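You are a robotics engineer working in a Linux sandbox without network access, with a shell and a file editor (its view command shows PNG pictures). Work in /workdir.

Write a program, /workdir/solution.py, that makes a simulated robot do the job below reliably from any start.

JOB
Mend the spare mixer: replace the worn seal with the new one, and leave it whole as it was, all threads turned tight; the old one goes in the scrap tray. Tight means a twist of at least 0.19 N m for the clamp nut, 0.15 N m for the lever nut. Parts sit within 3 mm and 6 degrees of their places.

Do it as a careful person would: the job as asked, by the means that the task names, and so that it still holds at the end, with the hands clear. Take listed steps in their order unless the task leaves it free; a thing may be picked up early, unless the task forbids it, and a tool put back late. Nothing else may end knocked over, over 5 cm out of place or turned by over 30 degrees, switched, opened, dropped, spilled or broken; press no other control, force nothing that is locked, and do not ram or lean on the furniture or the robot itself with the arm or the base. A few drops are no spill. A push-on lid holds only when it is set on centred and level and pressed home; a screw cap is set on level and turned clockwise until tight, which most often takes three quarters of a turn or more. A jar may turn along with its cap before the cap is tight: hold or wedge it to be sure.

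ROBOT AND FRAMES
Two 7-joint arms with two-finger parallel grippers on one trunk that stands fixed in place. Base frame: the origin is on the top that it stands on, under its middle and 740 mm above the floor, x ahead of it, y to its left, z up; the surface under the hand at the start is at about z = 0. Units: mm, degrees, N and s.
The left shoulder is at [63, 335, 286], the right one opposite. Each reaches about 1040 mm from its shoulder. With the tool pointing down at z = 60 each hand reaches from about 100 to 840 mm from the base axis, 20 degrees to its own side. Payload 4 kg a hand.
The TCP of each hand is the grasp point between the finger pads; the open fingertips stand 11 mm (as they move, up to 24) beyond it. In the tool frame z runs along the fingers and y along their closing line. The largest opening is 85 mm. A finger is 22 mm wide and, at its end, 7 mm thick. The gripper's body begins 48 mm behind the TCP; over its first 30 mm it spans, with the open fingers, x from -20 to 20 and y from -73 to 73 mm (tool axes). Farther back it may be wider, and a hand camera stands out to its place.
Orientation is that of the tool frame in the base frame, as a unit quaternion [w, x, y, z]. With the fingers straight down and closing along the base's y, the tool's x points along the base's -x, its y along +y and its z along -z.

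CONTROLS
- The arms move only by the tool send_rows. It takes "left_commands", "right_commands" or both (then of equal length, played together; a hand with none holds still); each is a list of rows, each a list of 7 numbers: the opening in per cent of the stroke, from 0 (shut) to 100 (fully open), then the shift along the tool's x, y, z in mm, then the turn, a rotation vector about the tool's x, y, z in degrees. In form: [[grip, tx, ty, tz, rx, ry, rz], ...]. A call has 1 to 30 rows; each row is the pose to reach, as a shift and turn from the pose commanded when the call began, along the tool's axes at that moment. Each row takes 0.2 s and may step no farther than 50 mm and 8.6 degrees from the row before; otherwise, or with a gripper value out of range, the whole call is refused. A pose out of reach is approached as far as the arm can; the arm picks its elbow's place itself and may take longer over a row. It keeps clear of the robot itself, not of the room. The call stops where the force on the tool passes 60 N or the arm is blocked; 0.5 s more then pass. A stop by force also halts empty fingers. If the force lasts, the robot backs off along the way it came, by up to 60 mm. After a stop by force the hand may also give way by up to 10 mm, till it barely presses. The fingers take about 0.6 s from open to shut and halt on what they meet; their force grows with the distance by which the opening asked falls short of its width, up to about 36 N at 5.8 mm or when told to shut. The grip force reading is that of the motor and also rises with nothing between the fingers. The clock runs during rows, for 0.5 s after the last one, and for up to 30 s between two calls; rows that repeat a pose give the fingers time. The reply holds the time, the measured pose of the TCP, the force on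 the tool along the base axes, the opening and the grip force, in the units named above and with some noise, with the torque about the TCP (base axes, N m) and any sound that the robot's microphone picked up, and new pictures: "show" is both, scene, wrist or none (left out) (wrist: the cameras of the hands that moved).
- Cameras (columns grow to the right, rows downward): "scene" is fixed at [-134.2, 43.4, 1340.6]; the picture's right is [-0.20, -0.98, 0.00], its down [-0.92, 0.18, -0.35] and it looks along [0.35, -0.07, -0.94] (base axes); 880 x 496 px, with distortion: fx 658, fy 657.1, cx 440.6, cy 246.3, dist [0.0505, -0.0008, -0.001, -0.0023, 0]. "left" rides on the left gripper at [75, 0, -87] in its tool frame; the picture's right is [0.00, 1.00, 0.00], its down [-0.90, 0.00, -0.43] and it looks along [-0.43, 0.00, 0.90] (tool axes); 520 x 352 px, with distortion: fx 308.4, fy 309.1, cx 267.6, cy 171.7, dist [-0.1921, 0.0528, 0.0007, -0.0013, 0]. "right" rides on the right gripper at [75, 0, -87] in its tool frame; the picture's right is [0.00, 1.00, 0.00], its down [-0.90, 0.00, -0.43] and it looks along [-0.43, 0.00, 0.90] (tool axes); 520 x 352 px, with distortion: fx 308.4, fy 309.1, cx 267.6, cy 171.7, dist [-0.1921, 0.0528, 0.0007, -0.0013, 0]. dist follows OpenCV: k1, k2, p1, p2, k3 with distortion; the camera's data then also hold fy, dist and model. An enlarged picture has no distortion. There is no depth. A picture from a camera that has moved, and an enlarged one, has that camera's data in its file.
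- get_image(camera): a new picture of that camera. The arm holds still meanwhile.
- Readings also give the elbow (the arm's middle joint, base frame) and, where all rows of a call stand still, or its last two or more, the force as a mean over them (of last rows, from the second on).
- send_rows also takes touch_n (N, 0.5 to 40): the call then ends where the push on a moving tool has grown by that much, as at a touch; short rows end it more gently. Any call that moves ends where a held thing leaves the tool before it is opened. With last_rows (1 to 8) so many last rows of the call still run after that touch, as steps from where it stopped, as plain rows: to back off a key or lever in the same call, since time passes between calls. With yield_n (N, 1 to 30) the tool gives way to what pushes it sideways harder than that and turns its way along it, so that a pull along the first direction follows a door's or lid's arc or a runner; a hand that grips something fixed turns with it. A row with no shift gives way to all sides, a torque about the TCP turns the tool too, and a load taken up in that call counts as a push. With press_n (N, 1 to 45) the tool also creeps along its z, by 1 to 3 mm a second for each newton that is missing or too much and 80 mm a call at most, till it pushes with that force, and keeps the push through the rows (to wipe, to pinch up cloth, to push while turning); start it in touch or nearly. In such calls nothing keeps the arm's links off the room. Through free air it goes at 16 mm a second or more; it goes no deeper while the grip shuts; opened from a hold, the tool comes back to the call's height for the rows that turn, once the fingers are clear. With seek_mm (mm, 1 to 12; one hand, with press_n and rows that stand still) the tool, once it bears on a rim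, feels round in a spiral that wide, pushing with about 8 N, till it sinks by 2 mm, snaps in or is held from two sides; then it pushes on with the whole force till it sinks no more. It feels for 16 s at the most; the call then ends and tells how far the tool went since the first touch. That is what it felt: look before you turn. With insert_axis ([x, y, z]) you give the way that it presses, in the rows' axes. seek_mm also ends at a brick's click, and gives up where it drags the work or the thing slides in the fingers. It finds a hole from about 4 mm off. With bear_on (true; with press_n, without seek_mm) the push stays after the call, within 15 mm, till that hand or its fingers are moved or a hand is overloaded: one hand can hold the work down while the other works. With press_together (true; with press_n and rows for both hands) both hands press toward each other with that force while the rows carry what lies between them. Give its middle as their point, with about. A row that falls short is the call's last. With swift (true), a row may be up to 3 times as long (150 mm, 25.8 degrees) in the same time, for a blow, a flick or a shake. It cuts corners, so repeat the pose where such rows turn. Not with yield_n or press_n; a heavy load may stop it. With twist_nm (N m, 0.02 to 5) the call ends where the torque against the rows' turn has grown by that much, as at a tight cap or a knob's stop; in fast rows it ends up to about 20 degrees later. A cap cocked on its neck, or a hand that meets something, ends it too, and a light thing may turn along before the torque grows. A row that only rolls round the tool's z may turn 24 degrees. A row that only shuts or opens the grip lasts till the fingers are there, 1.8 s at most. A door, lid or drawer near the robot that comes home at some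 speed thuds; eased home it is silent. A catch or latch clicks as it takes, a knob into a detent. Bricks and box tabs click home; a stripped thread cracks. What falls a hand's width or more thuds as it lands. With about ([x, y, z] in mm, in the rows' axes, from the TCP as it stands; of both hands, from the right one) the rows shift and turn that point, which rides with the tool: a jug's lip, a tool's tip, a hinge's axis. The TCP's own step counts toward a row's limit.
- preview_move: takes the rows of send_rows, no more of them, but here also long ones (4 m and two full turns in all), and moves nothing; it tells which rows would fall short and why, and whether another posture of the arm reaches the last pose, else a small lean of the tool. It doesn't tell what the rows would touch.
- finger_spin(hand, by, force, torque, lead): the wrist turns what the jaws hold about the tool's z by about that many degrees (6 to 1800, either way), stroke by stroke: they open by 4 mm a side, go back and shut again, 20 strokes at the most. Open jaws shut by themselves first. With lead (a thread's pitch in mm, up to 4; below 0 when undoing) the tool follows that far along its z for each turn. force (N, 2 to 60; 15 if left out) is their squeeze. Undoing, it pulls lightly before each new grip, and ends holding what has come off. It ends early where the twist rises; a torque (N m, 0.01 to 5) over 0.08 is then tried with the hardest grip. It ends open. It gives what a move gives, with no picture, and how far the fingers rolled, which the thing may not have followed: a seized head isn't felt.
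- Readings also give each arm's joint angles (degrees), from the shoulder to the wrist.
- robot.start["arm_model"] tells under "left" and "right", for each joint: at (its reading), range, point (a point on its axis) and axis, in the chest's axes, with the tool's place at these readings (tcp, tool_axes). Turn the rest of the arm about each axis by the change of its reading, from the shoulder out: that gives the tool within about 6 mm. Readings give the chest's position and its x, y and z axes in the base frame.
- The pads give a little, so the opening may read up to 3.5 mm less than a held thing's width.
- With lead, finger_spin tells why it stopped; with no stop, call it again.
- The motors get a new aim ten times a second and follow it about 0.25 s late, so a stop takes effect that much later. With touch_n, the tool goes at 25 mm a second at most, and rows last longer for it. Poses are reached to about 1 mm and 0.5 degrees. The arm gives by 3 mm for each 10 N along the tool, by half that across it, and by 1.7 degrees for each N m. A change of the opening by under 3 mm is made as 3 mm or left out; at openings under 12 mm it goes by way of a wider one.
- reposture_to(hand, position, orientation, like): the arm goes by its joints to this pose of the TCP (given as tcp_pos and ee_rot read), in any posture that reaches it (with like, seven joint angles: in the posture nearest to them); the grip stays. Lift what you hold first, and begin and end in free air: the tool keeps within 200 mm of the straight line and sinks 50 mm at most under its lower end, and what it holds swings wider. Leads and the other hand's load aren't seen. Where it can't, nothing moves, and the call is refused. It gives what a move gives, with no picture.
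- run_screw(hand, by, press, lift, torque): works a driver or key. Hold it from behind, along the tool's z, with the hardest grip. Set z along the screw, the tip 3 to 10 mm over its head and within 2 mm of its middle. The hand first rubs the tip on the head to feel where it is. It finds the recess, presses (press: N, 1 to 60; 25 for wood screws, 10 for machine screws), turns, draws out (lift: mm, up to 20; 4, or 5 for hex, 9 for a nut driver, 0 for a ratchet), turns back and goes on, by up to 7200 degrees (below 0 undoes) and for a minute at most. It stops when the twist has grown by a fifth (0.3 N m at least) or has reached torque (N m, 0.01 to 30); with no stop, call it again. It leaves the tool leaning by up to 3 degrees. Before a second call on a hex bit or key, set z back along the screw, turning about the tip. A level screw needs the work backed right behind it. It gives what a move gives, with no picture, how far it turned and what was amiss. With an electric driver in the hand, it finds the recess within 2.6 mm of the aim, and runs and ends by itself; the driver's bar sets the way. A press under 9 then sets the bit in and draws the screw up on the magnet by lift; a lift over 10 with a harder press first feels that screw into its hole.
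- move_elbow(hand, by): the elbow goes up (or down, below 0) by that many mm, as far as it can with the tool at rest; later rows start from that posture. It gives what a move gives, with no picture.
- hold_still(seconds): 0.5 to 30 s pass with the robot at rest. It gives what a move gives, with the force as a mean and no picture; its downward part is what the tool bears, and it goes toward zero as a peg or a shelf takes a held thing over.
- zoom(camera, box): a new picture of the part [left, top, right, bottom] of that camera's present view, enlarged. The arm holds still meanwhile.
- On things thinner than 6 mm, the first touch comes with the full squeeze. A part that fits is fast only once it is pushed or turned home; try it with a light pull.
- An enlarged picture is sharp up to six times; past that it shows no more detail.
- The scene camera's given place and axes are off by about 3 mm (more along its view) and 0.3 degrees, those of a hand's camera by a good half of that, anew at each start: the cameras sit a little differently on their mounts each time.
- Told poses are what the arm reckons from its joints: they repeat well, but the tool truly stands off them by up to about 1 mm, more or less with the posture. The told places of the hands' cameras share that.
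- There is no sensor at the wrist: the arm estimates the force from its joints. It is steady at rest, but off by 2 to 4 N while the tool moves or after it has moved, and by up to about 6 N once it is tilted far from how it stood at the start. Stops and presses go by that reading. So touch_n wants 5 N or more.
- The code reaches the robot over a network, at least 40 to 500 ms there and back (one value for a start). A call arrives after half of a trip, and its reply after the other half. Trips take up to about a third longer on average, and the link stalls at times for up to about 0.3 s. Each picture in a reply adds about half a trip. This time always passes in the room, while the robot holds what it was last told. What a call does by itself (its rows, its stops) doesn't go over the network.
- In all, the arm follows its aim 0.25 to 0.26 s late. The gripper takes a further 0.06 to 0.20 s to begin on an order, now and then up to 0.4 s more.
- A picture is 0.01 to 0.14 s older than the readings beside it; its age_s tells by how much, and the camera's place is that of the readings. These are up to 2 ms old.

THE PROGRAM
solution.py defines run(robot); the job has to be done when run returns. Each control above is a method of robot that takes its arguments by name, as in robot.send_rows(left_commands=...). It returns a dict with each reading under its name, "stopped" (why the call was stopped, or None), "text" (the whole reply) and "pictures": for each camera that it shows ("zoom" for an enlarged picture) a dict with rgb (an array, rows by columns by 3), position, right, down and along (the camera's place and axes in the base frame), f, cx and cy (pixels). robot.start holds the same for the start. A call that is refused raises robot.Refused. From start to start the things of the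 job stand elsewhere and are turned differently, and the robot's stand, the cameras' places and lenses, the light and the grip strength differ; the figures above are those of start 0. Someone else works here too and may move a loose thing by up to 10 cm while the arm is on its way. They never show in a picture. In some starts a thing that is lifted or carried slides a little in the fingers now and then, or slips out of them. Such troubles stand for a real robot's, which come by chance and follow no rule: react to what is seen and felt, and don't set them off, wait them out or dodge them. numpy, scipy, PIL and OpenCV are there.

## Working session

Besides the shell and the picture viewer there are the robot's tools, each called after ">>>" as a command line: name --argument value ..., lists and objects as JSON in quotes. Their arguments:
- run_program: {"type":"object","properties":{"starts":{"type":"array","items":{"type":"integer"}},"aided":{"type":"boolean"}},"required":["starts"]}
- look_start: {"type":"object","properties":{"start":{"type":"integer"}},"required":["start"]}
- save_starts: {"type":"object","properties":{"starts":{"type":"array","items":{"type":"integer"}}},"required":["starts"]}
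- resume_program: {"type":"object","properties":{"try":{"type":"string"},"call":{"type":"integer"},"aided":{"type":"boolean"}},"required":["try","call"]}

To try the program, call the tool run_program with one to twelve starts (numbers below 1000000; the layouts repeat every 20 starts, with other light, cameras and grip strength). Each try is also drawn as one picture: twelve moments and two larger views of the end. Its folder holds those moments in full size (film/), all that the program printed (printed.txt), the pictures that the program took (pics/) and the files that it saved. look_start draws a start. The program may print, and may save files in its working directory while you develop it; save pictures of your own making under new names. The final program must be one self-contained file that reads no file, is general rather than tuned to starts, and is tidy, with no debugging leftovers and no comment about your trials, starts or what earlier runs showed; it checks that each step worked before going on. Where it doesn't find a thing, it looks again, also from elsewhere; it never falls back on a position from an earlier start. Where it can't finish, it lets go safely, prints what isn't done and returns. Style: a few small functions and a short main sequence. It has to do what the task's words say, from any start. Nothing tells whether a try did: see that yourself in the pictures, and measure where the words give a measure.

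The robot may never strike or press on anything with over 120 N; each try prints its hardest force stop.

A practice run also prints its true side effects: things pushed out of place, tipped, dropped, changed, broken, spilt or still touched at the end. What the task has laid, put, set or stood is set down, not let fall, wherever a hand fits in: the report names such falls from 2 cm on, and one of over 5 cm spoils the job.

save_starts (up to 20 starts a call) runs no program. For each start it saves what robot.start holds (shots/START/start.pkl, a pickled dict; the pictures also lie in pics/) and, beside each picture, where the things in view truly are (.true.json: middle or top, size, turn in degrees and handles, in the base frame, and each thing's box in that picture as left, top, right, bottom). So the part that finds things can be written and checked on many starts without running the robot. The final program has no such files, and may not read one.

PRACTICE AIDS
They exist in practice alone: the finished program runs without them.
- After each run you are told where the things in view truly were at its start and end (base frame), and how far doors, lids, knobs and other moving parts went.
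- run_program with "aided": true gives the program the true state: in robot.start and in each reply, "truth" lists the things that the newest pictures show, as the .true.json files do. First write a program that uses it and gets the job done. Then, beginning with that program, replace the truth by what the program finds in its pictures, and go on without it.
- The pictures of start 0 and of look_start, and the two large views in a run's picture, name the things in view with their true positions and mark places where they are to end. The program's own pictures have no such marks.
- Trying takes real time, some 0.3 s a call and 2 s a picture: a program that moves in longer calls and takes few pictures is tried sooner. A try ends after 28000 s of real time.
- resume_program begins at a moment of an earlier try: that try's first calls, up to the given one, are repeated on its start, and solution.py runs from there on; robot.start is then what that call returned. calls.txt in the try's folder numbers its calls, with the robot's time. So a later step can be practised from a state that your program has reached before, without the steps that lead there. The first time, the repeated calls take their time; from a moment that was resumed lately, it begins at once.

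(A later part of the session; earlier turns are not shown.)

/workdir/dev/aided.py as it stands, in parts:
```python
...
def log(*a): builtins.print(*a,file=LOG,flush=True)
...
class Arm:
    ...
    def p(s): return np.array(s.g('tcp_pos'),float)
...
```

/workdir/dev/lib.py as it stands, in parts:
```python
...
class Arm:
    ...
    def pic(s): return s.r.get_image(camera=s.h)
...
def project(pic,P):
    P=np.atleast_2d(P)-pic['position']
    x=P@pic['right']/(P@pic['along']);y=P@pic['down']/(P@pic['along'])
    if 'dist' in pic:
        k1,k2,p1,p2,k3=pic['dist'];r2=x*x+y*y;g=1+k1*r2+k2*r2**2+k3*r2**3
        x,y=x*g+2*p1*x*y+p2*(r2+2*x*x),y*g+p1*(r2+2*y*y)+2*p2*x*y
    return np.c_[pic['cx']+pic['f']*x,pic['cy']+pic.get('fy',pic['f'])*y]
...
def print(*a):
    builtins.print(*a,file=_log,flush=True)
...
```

View /workdir/start0/pics/000_scene.png

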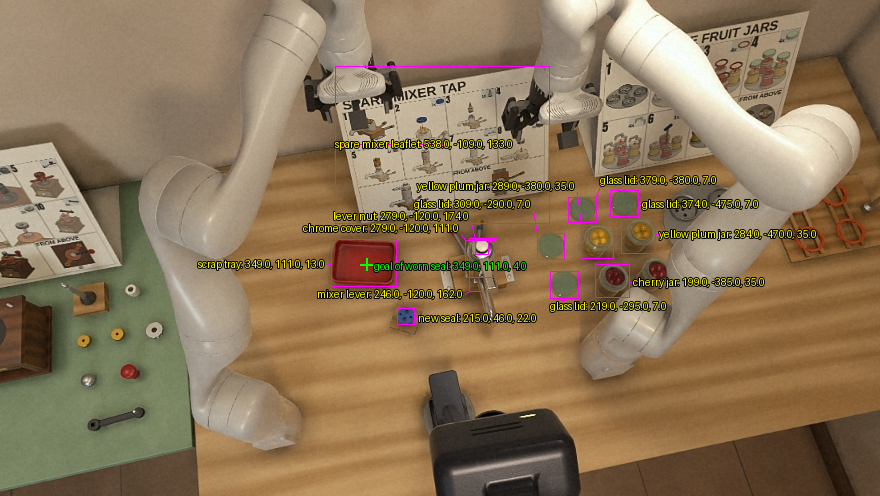

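```bash
cd /workdir && cat > dev/recm.py <<'EOF'
import sys,pickle,glob,numpy as np
from PIL import Image,ImageDraw
def mont(items,out,cols=3,scale=1.0):
    ims=[Image.fromarray(a) for a,_ in items]
    w=int(max(i.width for i in ims)*scale);h=int(max(i.height for i in ims)*scale)
    rows=(len(ims)+cols-1)//cols
    W=Image.new('RGB',(w*cols,h*rows))
    for k,(i,(_,t)) in enumerate(zip(ims,items)):
        i=i.resize((int(i.width*scale),int(i.height*scale)),Image.LANCZOS)
        ImageDraw.Draw(i).text((3,3),t,fill=(255,255,0))
        W.paste(i,(w*(k%cols),h*(k//cols)))
    W.save(out)
if __name__=='__main__':
    fs=sys.argv[4:]
    mont([(pickle.load(open(f,'rb'))['pic']['rgb'],f.split('/')[-1][:-4]) for f in fs],sys.argv[1],int(sys.argv[2]),float(sys.argv[3]))
EOF
cd runs/015_start5/rec; python3 /workdir/dev/recm.py /tmp/a.png 3 1 006* 008* 011* 013* 022* 063* 065* 069* 074* 078* 082* 084*
```

```text
(no output)
```

View /tmp/a.png

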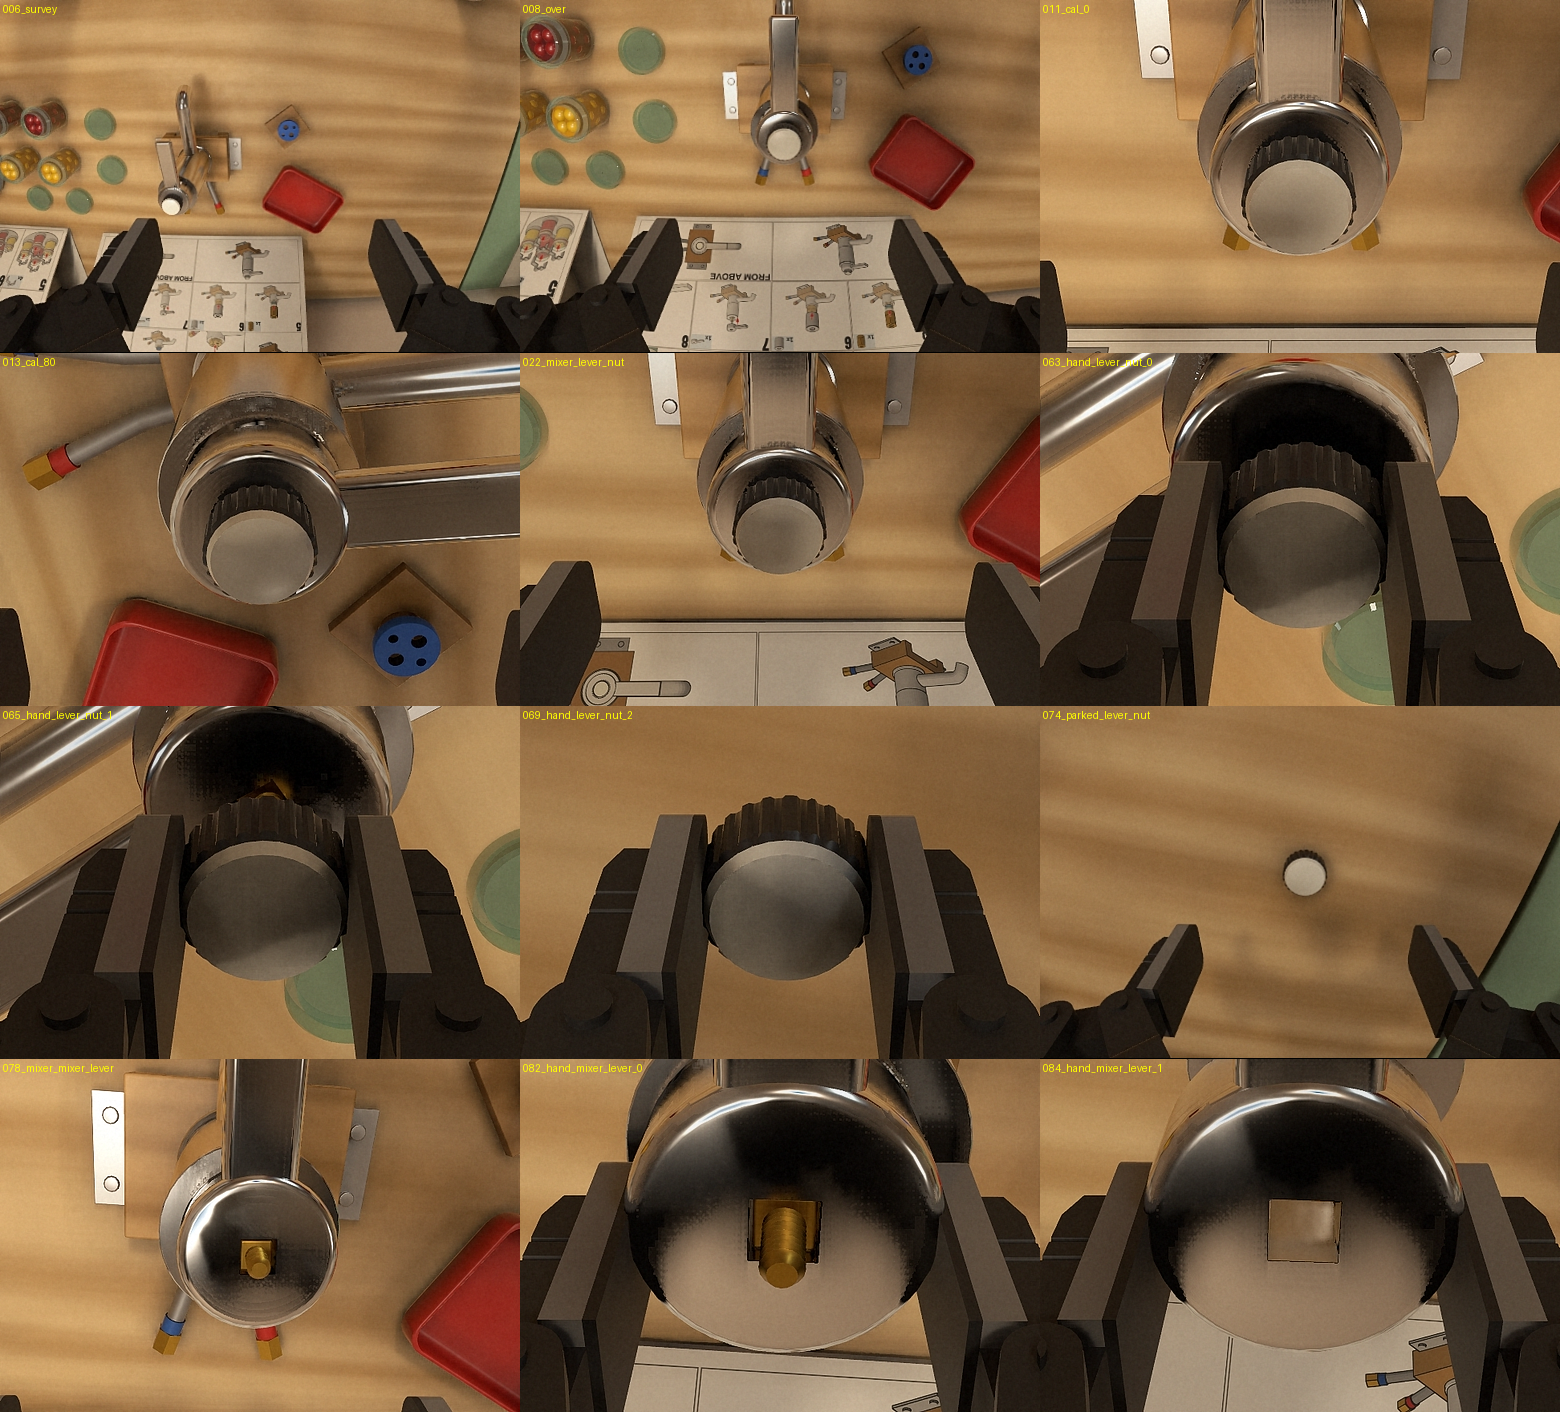

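```bash
cd /workdir/runs/015_start5/rec; python3 /workdir/dev/recm.py /tmp/a.png 4 0.8 087* 092* 096* 100* 102* 110* 114* 135* 137* 141* 146* 150* 154* 156* 164* 168* 172* 174* 177* 186*; python3 /workdir/dev/recm.py /tmp/b.png 4 0.8 189* 191* 195* 197* 201* 205* 208* 210* 214* 218* 224* 227* 229* 233* 266* 268* 287* 289* 306* 308*
```

```text
(no output)
```

View /tmp/a.png

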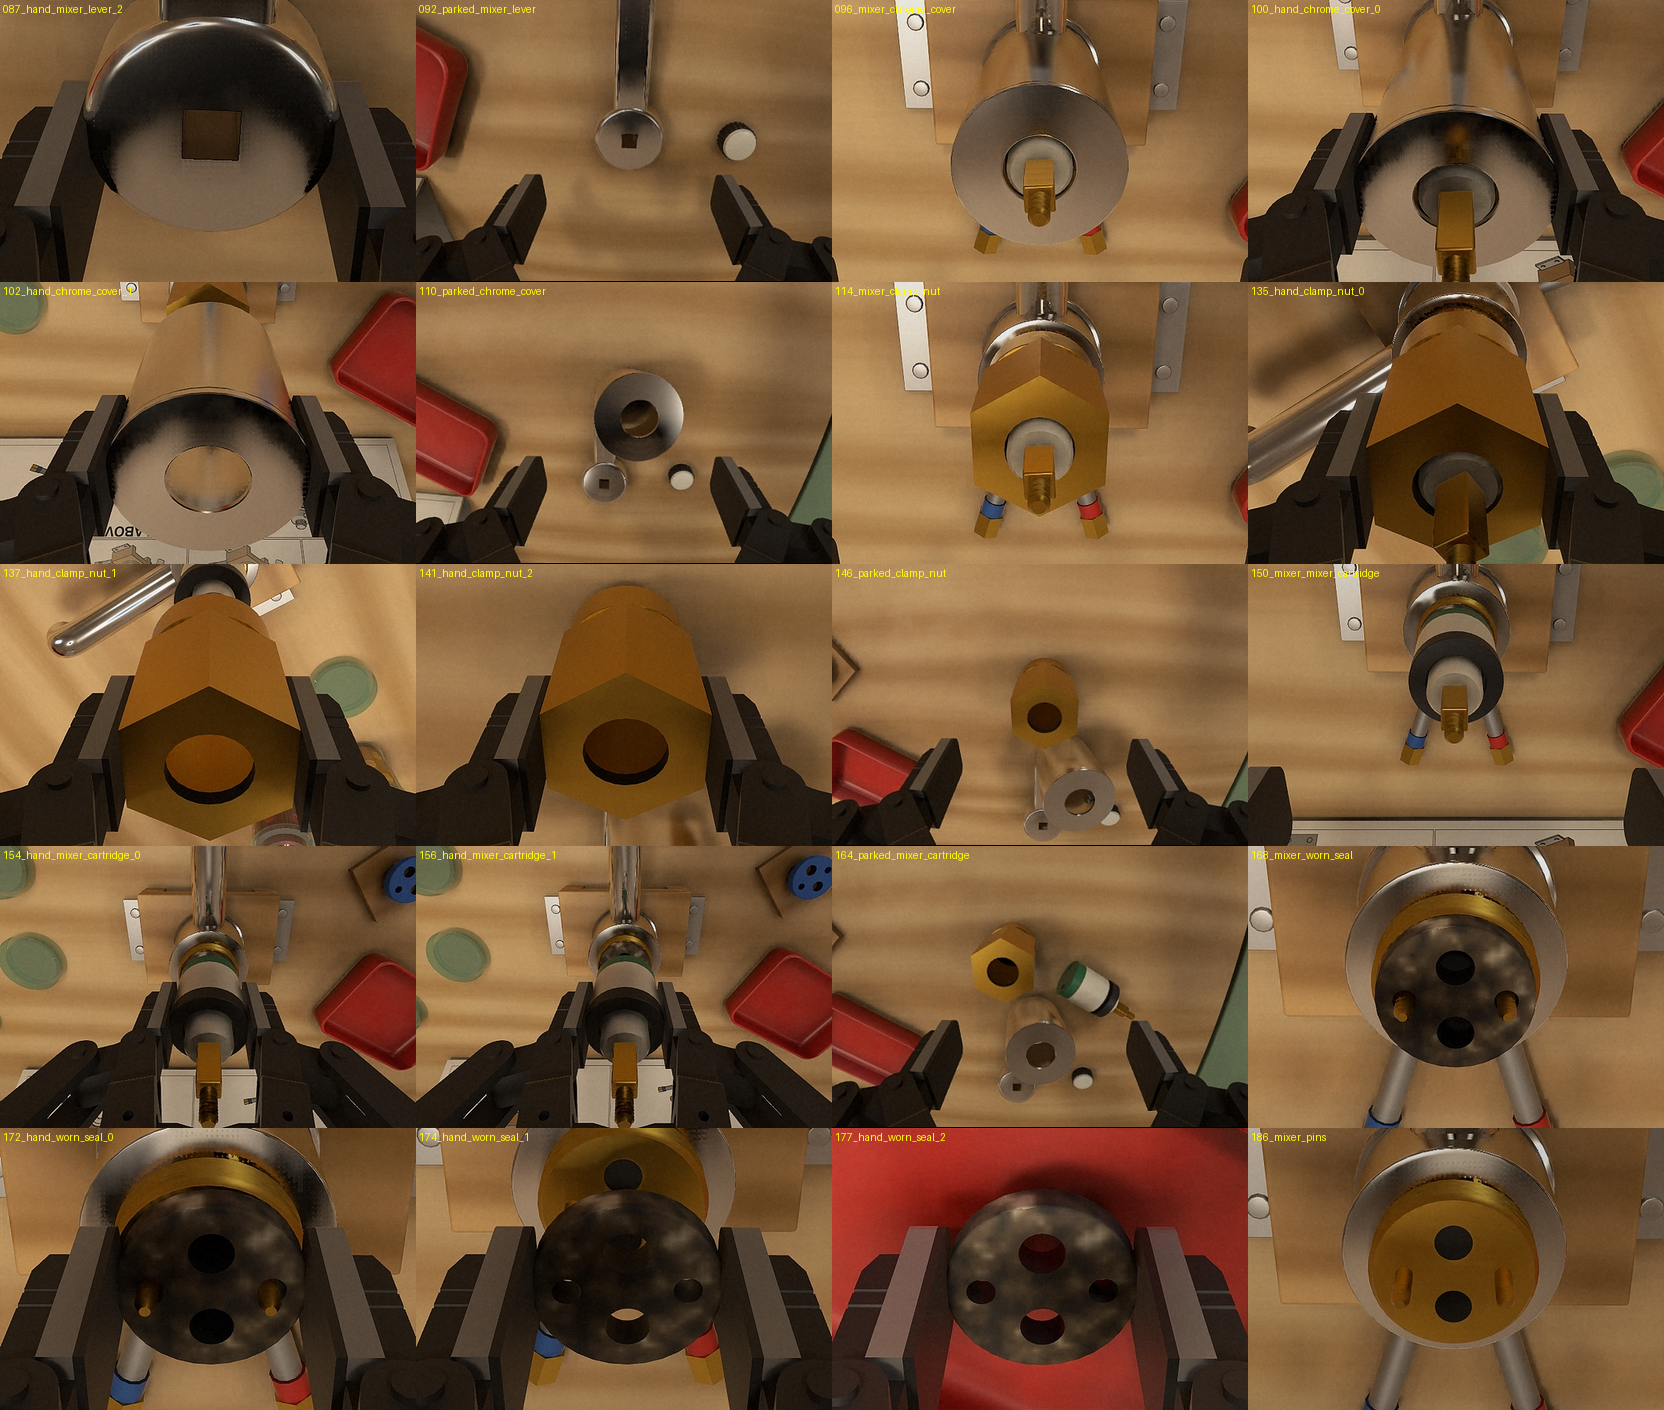

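View /tmp/b.png

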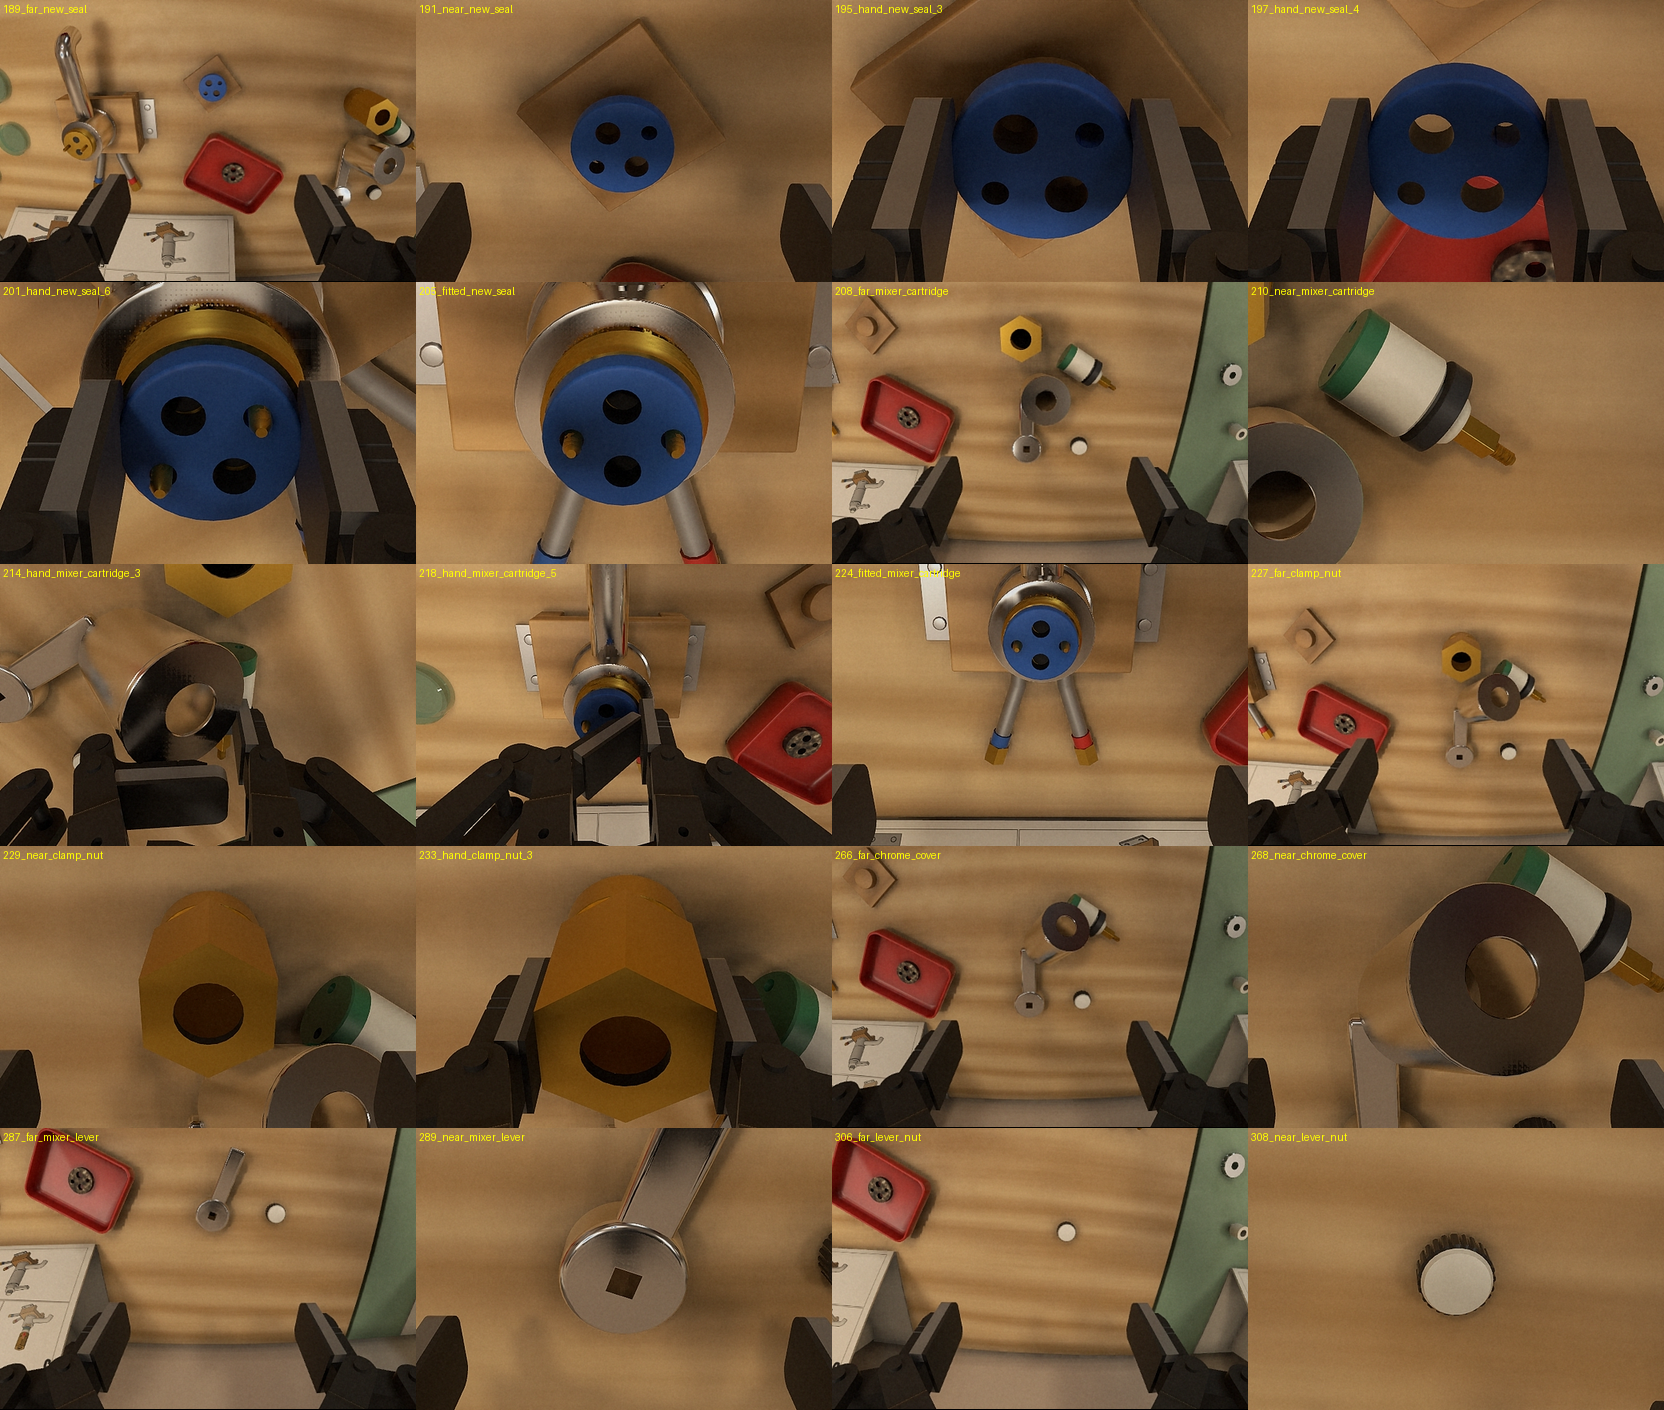

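```bash
cd /workdir && ls runs/014_start0 runs/015_start5 | head -30; cat > /tmp/r.py <<'EOF'
import sys;sys.path.insert(0,'/workdir/dev')
import pickle,numpy as np,cv2
from lib import project
from recm import mont
it=[]
for s in (0,1,7,8,10,16):
    d=pickle.load(open(f'/workdir/shots/{s}/start.pkl','rb'));pic=d['pictures']['scene']
    X,Y=np.meshgrid(np.arange(850,-150,-2.),np.arange(750,-650,-2.),indexing='ij')
    uv=project(pic,np.c_[X.ravel(),Y.ravel(),0*X.ravel()]).astype(np.float32)
    im=cv2.remap(pic['rgb'],uv[:,0].reshape(X.shape),uv[:,1].reshape(X.shape),1)
    im[(X%100==0)&(Y%10==0)|(Y%100==0)&(X%10==0)]=255
    im[(X==0)|(Y==0)]=(0,255,255)
    r=np.hypot(X-63,Y-335);im[(abs(r-380)<1)|(abs(r-620)<1)]=(0,0,255)
    it.append((im,str(s)))
mont(it,'/tmp/a.png',3,0.8)
EOF
python3 /tmp/r.py
```

```text
runs/014_start0:
calls.txt
film
film.png
log.txt
pics
printed.txt
solution.py

runs/015_start5:
calls.txt
film
film.png
log.txt
pics
printed.txt
rec
solution.py
```

View /tmp/a.png

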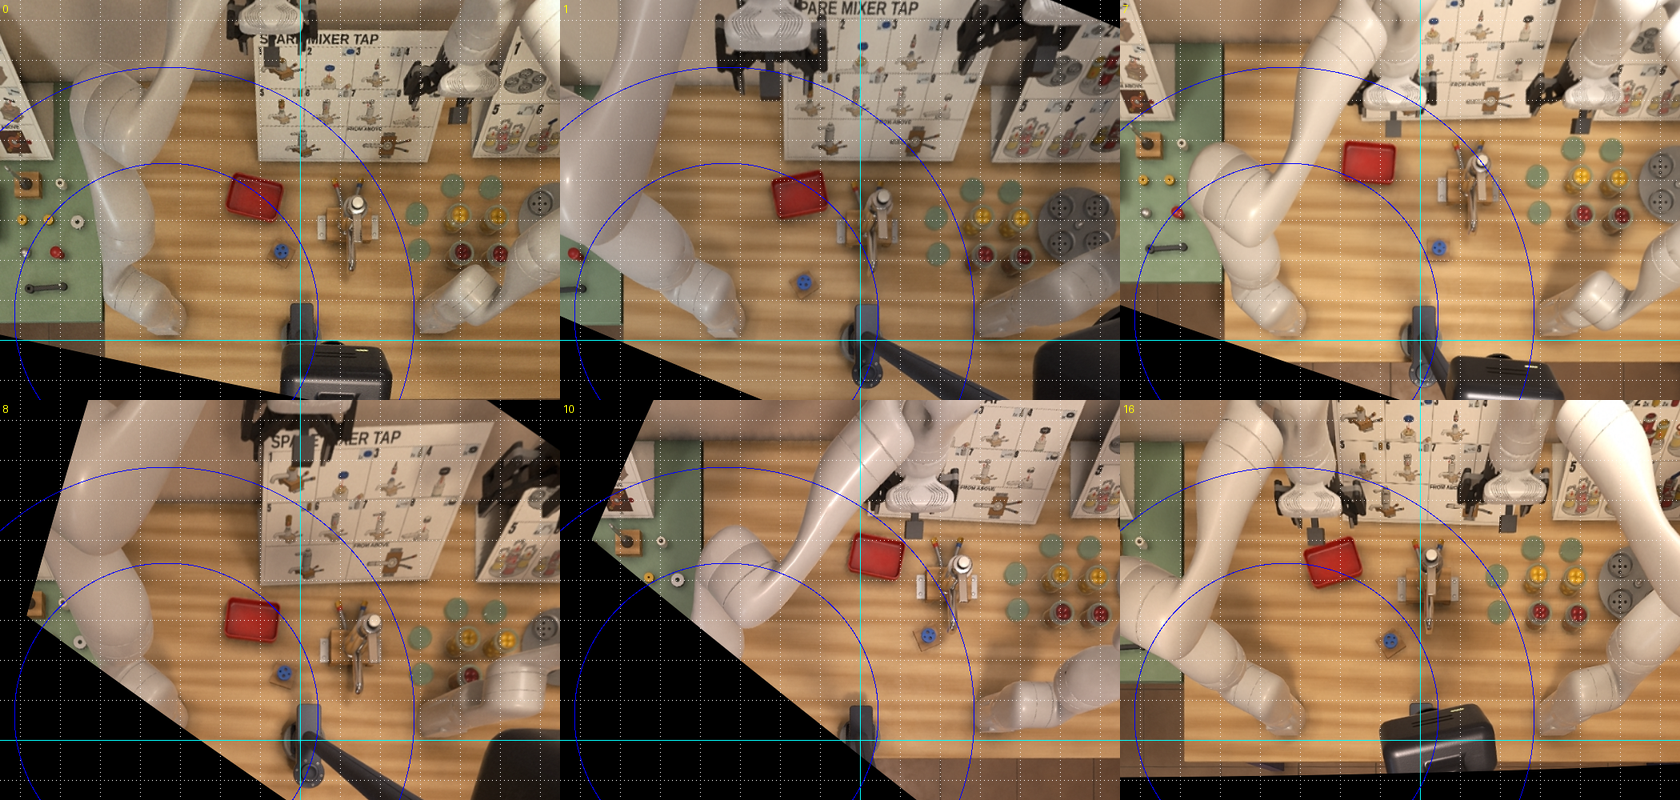

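```bash
cd /workdir && cat > dev/vis.py <<'EOF'
import cv2, numpy as np
from scipy.optimize import least_squares
from scipy.spatial.transform import Rotation
RNG = np.random.default_rng(0)
BINS = 12

def wrap(angle, period=360):
    return (angle + period / 2) % period - period / 2

def turn(vector):
    return Rotation.from_rotvec(vector, degrees=True).as_matrix()

class View:
    def __init__(self, pic, mount=np.zeros(6)):
        self.rgb = pic["rgb"]
        self.told = np.array(pic["position"], float), np.array([pic["right"], pic["down"], pic["along"]]).T
        self.lens = pic["f"], pic.get("fy", pic["f"]), pic["cx"], pic["cy"], pic.get("dist", [0] * 5)
        self.correct(mount)
        soft = cv2.GaussianBlur(np.log(self.rgb.astype(np.float32) + 25), (0, 0), 0.9)
        gx, gy = cv2.Sobel(soft, -1, 1, 0), cv2.Sobel(soft, -1, 0, 1)
        best = np.hypot(gx, gy).argmax(2)[..., None]
        gx, gy = (np.take_along_axis(g, best, 2)[..., 0] for g in (gx, gy))
        low = 1000 * max(0.07, 2.5 * np.median(np.hypot(gx, gy)))
        self.edges = cv2.Canny((1000 * gx).astype(np.int16), (1000 * gy).astype(np.int16), low, 1.5 * low, L2gradient=True) > 0
        along = np.degrees(np.arctan2(gx, -gy))
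        self.gaps = np.stack([cv2.distanceTransform(
            (~(self.edges & (abs(wrap(along - 180 * k / BINS, 180)) < 16))).astype(np.uint8), cv2.DIST_L2, 5) for k in range(BINS)])

    def correct(self, mount):
        self.eye = self.told[0] + self.told[1] @ mount[:3]
        self.axes = self.told[1] @ turn(mount[3:])

    def pixels(self, points):
        f, fy, cx, cy, (k1, k2, p1, p2, k3) = self.lens
        c = (points - self.eye) @ self.axes
        depth = np.maximum(c[..., 2], 1)
        x, y = c[..., 0] / depth, c[..., 1] / depth
        r2 = x * x + y * y
        if k1:
            g = 1 + r2 * (k1 + r2 * (k2 + r2 * k3))
            x, y = x * g + 2 * p1 * x * y + p2 * (r2 + 2 * x * x), y * g + p1 * (r2 + 2 * y * y) + 2 * p2 * x * y
        u, v = cx + f * x, cy + fy * y
        h, w = self.rgb.shape[:2]
        return u, v, (u > 0) & (u < w - 1) & (v > 0) & (v < h - 1) & (r2 < 2)

    def match(self, model, places, turns, blur):
        points, ahead, out = (np.einsum("kij,nj->kni", turns, m) for m in model)
        points = points + places[:, None]
        u, v, inside = self.pixels(points)
        u2, v2, _ = self.pixels(points + ahead)
        k = np.rint(np.arctan2(v2 - v, u2 - u) * BINS / np.pi).astype(int) % BINS
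        gap = self.gaps[k, np.rint(v * inside).astype(int), np.rint(u * inside).astype(int)]
        sight = self.eye - points
        facing = (out * sight).sum(2) >= 0
        pixel = np.linalg.norm(self.eye - places, axis=1)[:, None] / self.lens[0]
        hit = np.exp(-0.5 * gap ** 2 / (0.8 + (blur / pixel) ** 2))
        return (hit * inside * facing).sum(1) / np.maximum(facing.sum(1), 1)

def ring(r, z, x=0, y=0, side=0, n=None):
    a = np.linspace(0, 2 * np.pi, n or int(16 + 2 * r), endpoint=False)
    out = np.c_[np.cos(a), np.sin(a), 0 * a]
    return np.array([r * out + [x, y, z], 0.2 * np.cross(out, [0, 0, 1]), side * out])

def line(a, b, n=8, out=(0, 0, 0)):
    a, b = np.array(a, float), np.array(b, float)
    points = a + np.outer((np.arange(n) + 0.5) / n, b - a)
    return np.array([points, 0 * points + 0.2 * (b - a) / np.linalg.norm(b - a), 0 * points + out])

def polygon(sides, across, z, n=6):
    a = np.radians(90 + (np.arange(sides + 1) + 0.5) * 360 / sides)
    c = np.c_[np.cos(a), np.sin(a), 0 * a] * across / 2 / np.cos(np.pi / sides) + [0, 0, z]
    return join(*(line(p, q, n) for p, q in zip(c, c[1:])))

def join(*pieces):
    return np.concatenate(pieces, axis=1)

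def frames(poses):
    """poses: x, y, z, yaw, lean about x, lean about y"""
    return Rotation.from_euler("zxy", poses[:, 3:], degrees=True).as_matrix()

def refine(view, model, pose, spread, rounds=14, n=160):
    pose = np.array(pose, float); spread = np.array(spread, float)
    cov = np.diag(spread ** 2)
    for i in range(rounds):
        poses = RNG.multivariate_normal(pose, cov, n)
        blur = max(0.12, 0.4 * spread[:3].max() * 0.65 ** i)
        score = view.match(model, poses[:, :3], frames(poses), blur)
        best = poses[np.argsort(-score)[:n // 8]]
        cov = 0.2 * cov + 0.8 * (best - pose).T @ (best - pose) / len(best)
        pose = best.mean(0)
    return pose, view.match(model, pose[None, :3], frames(pose[None]), 0.25)[0]

def draw(view, model, pose, im=None, colour=(0, 255, 0)):
    im = view.rgb.copy() if im is None else im
    R = frames(np.array(pose, float)[None])[0]
    P = model[0] @ R.T + pose[:3]
    u, v, ok = view.pixels(P)
    ok &= ((model[2] @ R.T) * (view.eye - P)).sum(1) >= 0
    for a, b in zip(u[ok], v[ok]): cv2.circle(im, (int(round(a)), int(round(b))), 1, colour, -1)
    return im
EOF
cat > /tmp/r.py <<'EOF'
import sys;sys.path.insert(0,'/workdir/dev')
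import pickle,glob,time
from vis import *
from recm import mont
it=[]
for s,n in ((5,'006'),(5,'011'),(5,'013'),(5,'069'),(5,'084'),(5,'289'),(5,'102'),(5,'141'),(5,'150'),(5,'156'),(5,'168'),(5,'197'),(17,'011'),(17,'083'),(17,'155'),(17,'196')):
    d=pickle.load(open(glob.glob(f'/workdir/runs/015_start{s}/rec/{n}*')[0],'rb'))
    t=time.time();v=View(d['pic']);t=time.time()-t
    im=v.rgb.copy();im[v.edges]=(0,255,255);it.append((im,n))
print(t)
mont(it,'/tmp/a.png',4,0.85)
EOF
python3 /tmp/r.py
```

```text
0.07138442993164062
```

View /tmp/a.png

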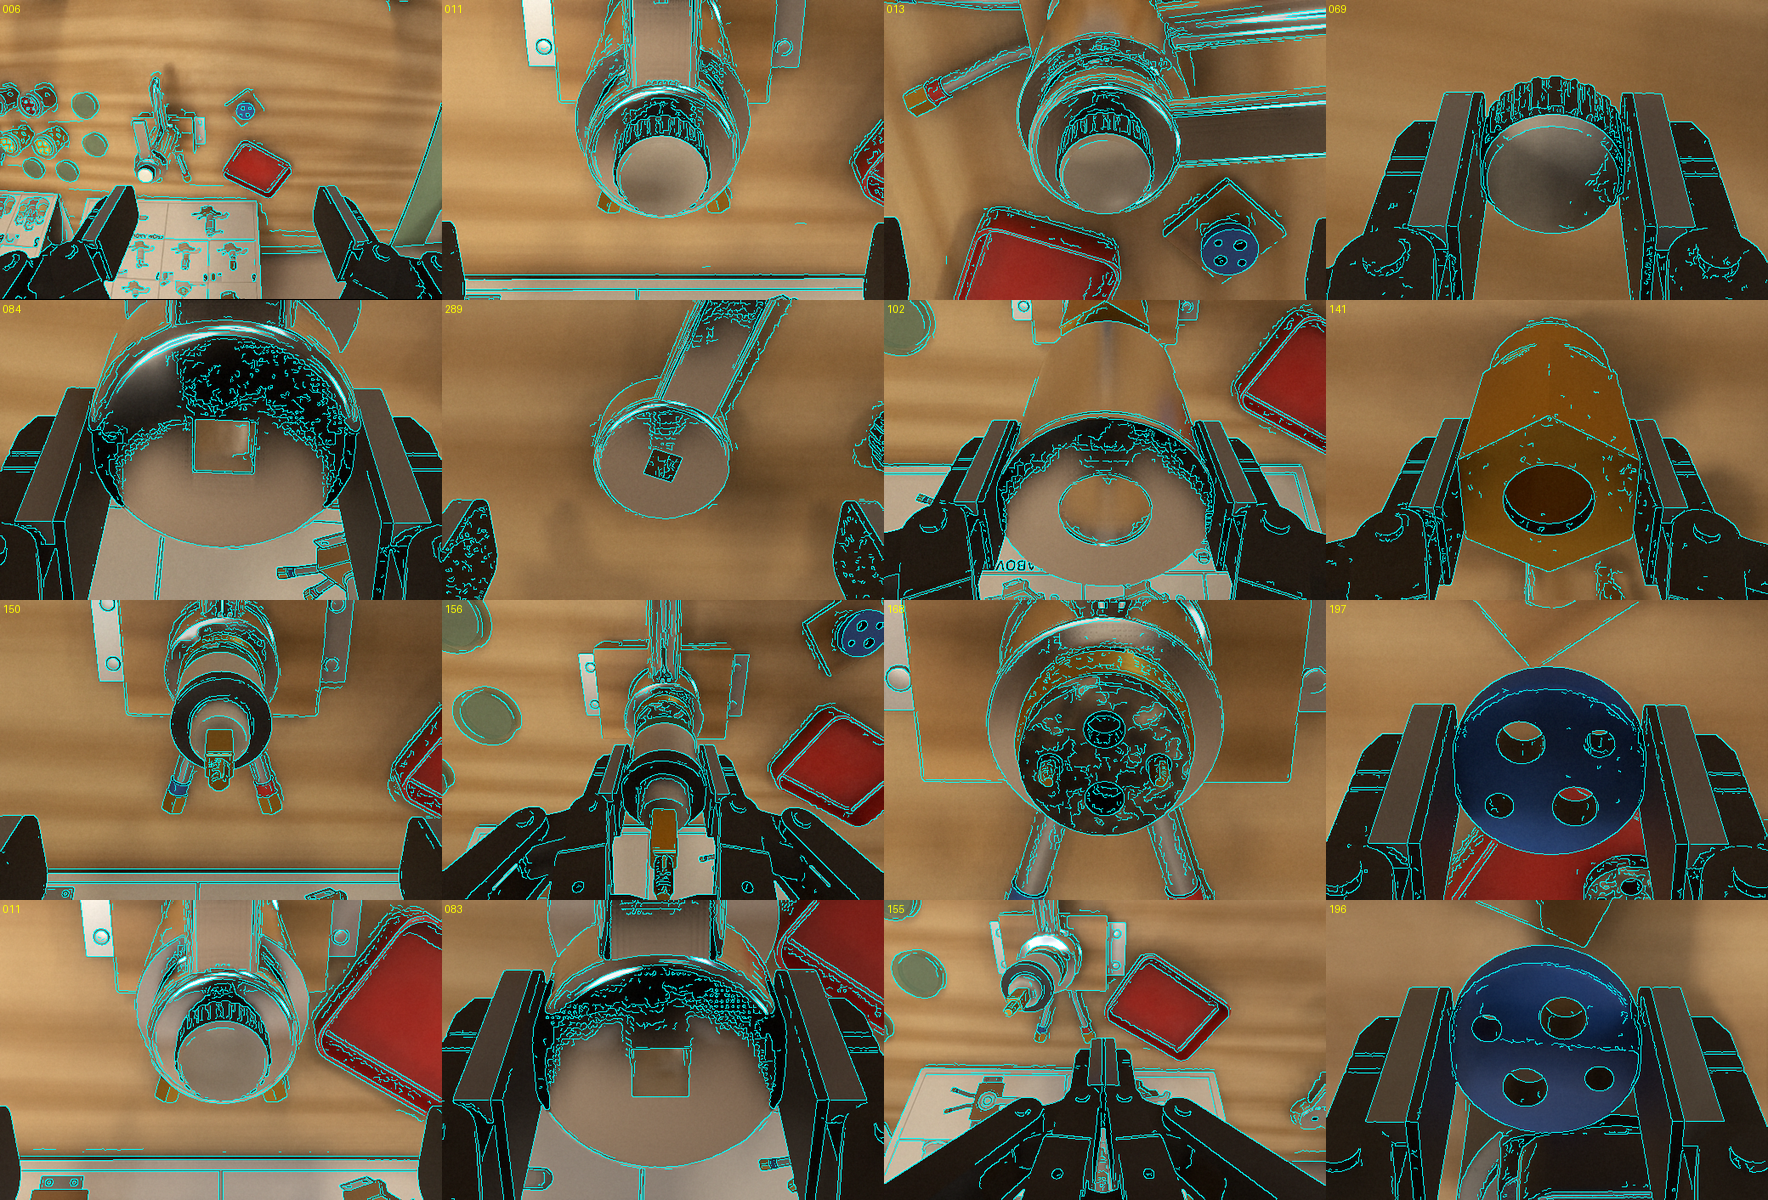

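```bash
cd /workdir && python3 - <<'EOF'
import re
s=open('dev/vis.py').read()
s=s.replace("np.float32) + 25), (0, 0), 0.9)","np.float32) + 70), (0, 0), 0.9)").replace("max(0.07, 2.5 *","max(0.045, 2.5 *")
s=s.replace("""        self.edges = cv2.Canny((1000 * gx).astype(np.int16), (1000 * gy).astype(np.int16), low, 1.5 * low, L2gradient=True) > 0
""","""        edges = cv2.Canny((1000 * gx).astype(np.int16), (1000 * gy).astype(np.int16), low, 1.5 * low, L2gradient=True)
        _, label, stats, _ = cv2.connectedComponentsWithStats(edges)
        self.edges = (edges > 0) & (stats[label, cv2.CC_STAT_AREA] >= 12)
""")
open('dev/vis.py','w').write(s)
EOF
cat > dev/geo.py <<'EOF'
import sys;sys.path.insert(0,'/workdir/dev')
import pickle,glob,time
from vis import *
from recm import mont
np.set_printoptions(precision=2,suppress=True,linewidth=200)
def load(s,n,run='015'): return pickle.load(open(glob.glob(f'/workdir/runs/{run}_start{s}/rec/{n:03d}*')[0],'rb'))
def calib(s):
    obs=[]
    for n in (6,8,11,13,15,17,22):
        d=load(s,n);v=View(d['pic']);m=d['truth']['lever nut']['centre']
        best=max(((*refine(v,ring(r,0),[m[0],m[1],181.5,0,0,0],[2,2,0,0,0,0]),r) for r in np.arange(11,12.6,.15)),key=lambda t:t[1])
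        print(n,best)
        u,w,_=v.pixels(best[0][:3]);obs.append((v,u,w))
    def res(x):
        o=[]
        for v,u,w in obs:
            v.correct(x[:6]);P=np.array([*x[6:8],181.5]);a,b,_=v.pixels(P);k=np.linalg.norm(P-v.eye)/v.lens[0]
            o+=[(a-u)*k/.3,(b-w)*k/.3]
        return np.r_[o,x[:3]/2,x[3:6]/.2]
    r=least_squares(res,np.r_[np.zeros(6),m[:2]]);print(r.x,r.fun*.3,m);return r.x
if __name__=='__main__':
    pickle.dump({s:calib(s) for s in (5,17)},open('/tmp/cal.pkl','wb'))
EOF
python3 dev/geo.py
```

```text
6 (array([ 380.52, -122.11,  181.5 ,    0.  ,    0.  ,    0.  ]), np.float64(0.9538391402279697), np.float64(11.750000000000002))
8 (array([ 380.4 , -120.57,  181.5 ,    0.  ,    0.  ,    0.  ]), np.float64(0.9678407459845593), np.float64(11.750000000000002))
11 (array([ 380.63, -120.57,  181.5 ,    0.  ,    0.  ,    0.  ]), np.float64(0.8177550659615156), np.float64(11.900000000000002))
13 (array([ 380.88, -119.5 ,  181.5 ,    0.  ,    0.  ,    0.  ]), np.float64(0.8918792254929985), np.float64(12.050000000000002))
15 (array([ 380.2 , -118.85,  181.5 ,    0.  ,    0.  ,    0.  ]), np.float64(0.8409151520040709), np.float64(12.050000000000002))
17 (array([ 379.45, -119.17,  181.5 ,    0.  ,    0.  ,    0.  ]), np.float64(0.9491180496154317), np.float64(11.900000000000002))
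22 (array([ 380.85, -120.34,  181.5 ,    0.  ,    0.  ,    0.  ]), np.float64(0.8656079955523742), np.float64(12.200000000000003))
[   0.17   -0.15    1.31    0.01    0.23   -0.07  380.26 -119.61] [ 0.12  0.03 -0.08 -0.09  0.16 -0.06 -0.2   0.08 -0.08 -0.01  0.14  0.24 -0.06 -0.2   0.03 -0.02  0.2   0.01  0.34 -0.1 ] [379.0, -120.0, 174.0]
6 (array([275.9, -19.5, 181.5,   0. ,   0. ,   0. ]), np.float64(0.9766031233427784), np.float64(11.15))
8 (array([276.54, -19.67, 181.5 ,   0.  ,   0.  ,   0.  ]), np.float64(0.8825558070770863), np.float64(11.3))
11 (array([276.7 , -19.56, 181.5 ,   0.  ,   0.  ,   0.  ]), np.float64(0.8600868074720617), np.float64(11.750000000000002))
13 (array([279.61, -23.02, 181.5 ,   0.  ,   0.  ,   0.  ]), np.float64(0.8241203449843701), np.float64(11.750000000000002))
15 (array([283.54, -20.46, 181.5 ,   0.  ,   0.  ,   0.  ]), np.float64(0.933271972776497), np.float64(11.750000000000002))
17 (array([281.93, -16.38, 181.5 ,   0.  ,   0.  ,   0.  ]), np.float64(0.9677239765677151), np.float64(11.750000000000002))
22 (array([277.34, -19.75, 181.5 ,   0.  ,   0.  ,   0.  ]), np.float64(0.8659929110715167), np.float64(11.900000000000002))
[  0.17   2.46   1.41  -0.24  -0.02  -0.02 280.27 -19.5 ] [-0.04  0.1   0.07  0.01 -0.08  0.14 -0.16  0.13  0.09 -0.02 -0.    0.09  0.12 -0.4   0.03  0.37  0.21 -0.36 -0.03 -0.03] [279.0, -20.0, 174.0]
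```

```bash
cd /workdir && cat > /tmp/r.py <<'EOF'
import sys;sys.path.insert(0,'/workdir/dev')
from geo import *
from scipy.ndimage import maximum_filter
C=pickle.load(open('/tmp/cal.pkl','rb'))
def scan(name,pics,rs,zs,z0):
    H=np.zeros((3,len(rs),len(zs)))
    for s,n in pics:
        d=load(s,n);v=View(d['pic'],C[s][:6])
        for k,side in enumerate((0,1,-1)):
            for i,r in enumerate(rs):
                pl=np.c_[np.tile(C[s][6:8],(len(zs),1)),zs+z0]
                m=ring(r,0,side=side,n=120)
                H[k,i]+=v.match(m,pl,np.tile(np.eye(3),(len(zs),1,1)),0.2)/len(pics)
    print(name)
    for k,t in enumerate(('full','near','far')):
        pk=np.argwhere((H[k]==maximum_filter(H[k],9))&(H[k]>(.4 if k==0 else .5)))
        print('  ',t,'; '.join(f'r{rs[i]:.1f} z{zs[j]:.1f} {H[k,i,j]:.2f}' for i,j in sorted(pk,key=lambda p:-H[k,p[0],p[1]])[:9]))
A=np.arange
scan('nut',[(5,11),(5,13),(5,15),(5,17),(17,11),(17,13),(17,15),(17,17)],A(9,30,.2),A(-40,18,.25),167)
scan('lever',[(5,78),(5,82),(17,77),(17,81)],A(15,24,.2),A(-3,24,.25),147)
scan('cover',[(5,96),(5,100),(17,95),(17,99)],A(8,30,.2),A(-3,74,.25),76)
scan('clamp',[(5,114),(17,113)],A(8,28,.2),A(-3,70,.25),78.5)
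scan('cart',[(5,150),(5,154)],A(2,20,.2),A(-3,85,.25),93)
scan('seal',[(5,168),(5,205),(5,172)],A(15,20,.1),A(-3,10,.25),86)
scan('boss',[(5,186)],A(15,30,.1),A(-14,3,.25),86)
EOF
python3 /tmp/r.py; cd runs/015_start5/rec; python3 /workdir/dev/recm.py /tmp/a.png 2 1.7 150* 154* 078* 114*
```

```text
nut
   full r11.8 z14.5 0.79; r21.2 z0.8 0.72; r19.6 z3.5 0.71; r10.8 z16.5 0.53; r26.8 z-18.8 0.45
   near r11.8 z14.2 0.90; r19.2 z2.0 0.74; r27.0 z-18.2 0.69; r20.8 z7.5 0.68; r21.4 z0.5 0.67; r20.0 z-3.2 0.64; r21.0 z-19.2 0.62; r12.6 z3.2 0.60; r20.4 z-25.0 0.52
   far r21.0 z1.2 0.78; r11.8 z14.5 0.72
lever
   full r20.4 z21.5 0.55
   near r18.8 z18.0 0.61; r21.8 z23.5 0.58; r20.6 z22.0 0.57; r21.6 z21.8 0.57; r18.4 z14.5 0.56
   far r20.4 z21.5 0.54
cover
   full r11.4 z71.2 0.64; r27.0 z72.2 0.52
   near r10.4 z69.8 0.76; r26.6 z71.2 0.73; r11.2 z72.8 0.69; r26.2 z67.8 0.63; r25.4 z65.2 0.60
   far r11.4 z71.2 0.62; r10.0 z72.8 0.57
clamp
   full r11.0 z66.8 0.67; r10.2 z64.5 0.57; r25.8 z3.5 0.41
   near r10.8 z66.0 0.89; r25.6 z2.5 0.79; r25.0 z-1.5 0.73; r22.0 z5.0 0.73; r23.6 z30.0 0.56; r8.0 z69.8 0.52; r26.0 z13.0 0.52; r25.4 z10.5 0.52
   far r10.2 z69.5 0.65
cart
   full r18.0 z44.5 0.62; r10.0 z45.2 0.42; r17.6 z36.2 0.42; r17.4 z11.0 0.41
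   near r17.6 z36.2 0.83; r17.0 z9.8 0.78; r9.8 z44.8 0.71; r18.0 z44.8 0.71; r8.2 z54.2 0.67; r17.6 z-2.0 0.66; r17.0 z2.2 0.65; r10.2 z42.5 0.62; r2.6 z73.2 0.59
   far r18.0 z44.5 0.57
seal
   full r17.3 z8.8 0.51; r18.7 z6.8 0.47
   near r17.3 z1.5 0.74
   far r16.7 z9.5 0.61
boss
   full r17.8 z2.5 0.85; r25.9 z-7.2 0.85; r19.0 z0.5 0.70; r20.5 z-2.2 0.47; r19.0 z-6.8 0.45
   near r17.8 z2.5 0.90; r26.0 z-6.8 0.86; r18.8 z-7.2 0.82; r18.6 z-9.8 0.75; r18.1 z-12.8 0.71; r24.5 z-11.8 0.71
   far r19.0 z0.5 0.96; r25.9 z-7.2 0.84; r17.7 z2.5 0.83
```

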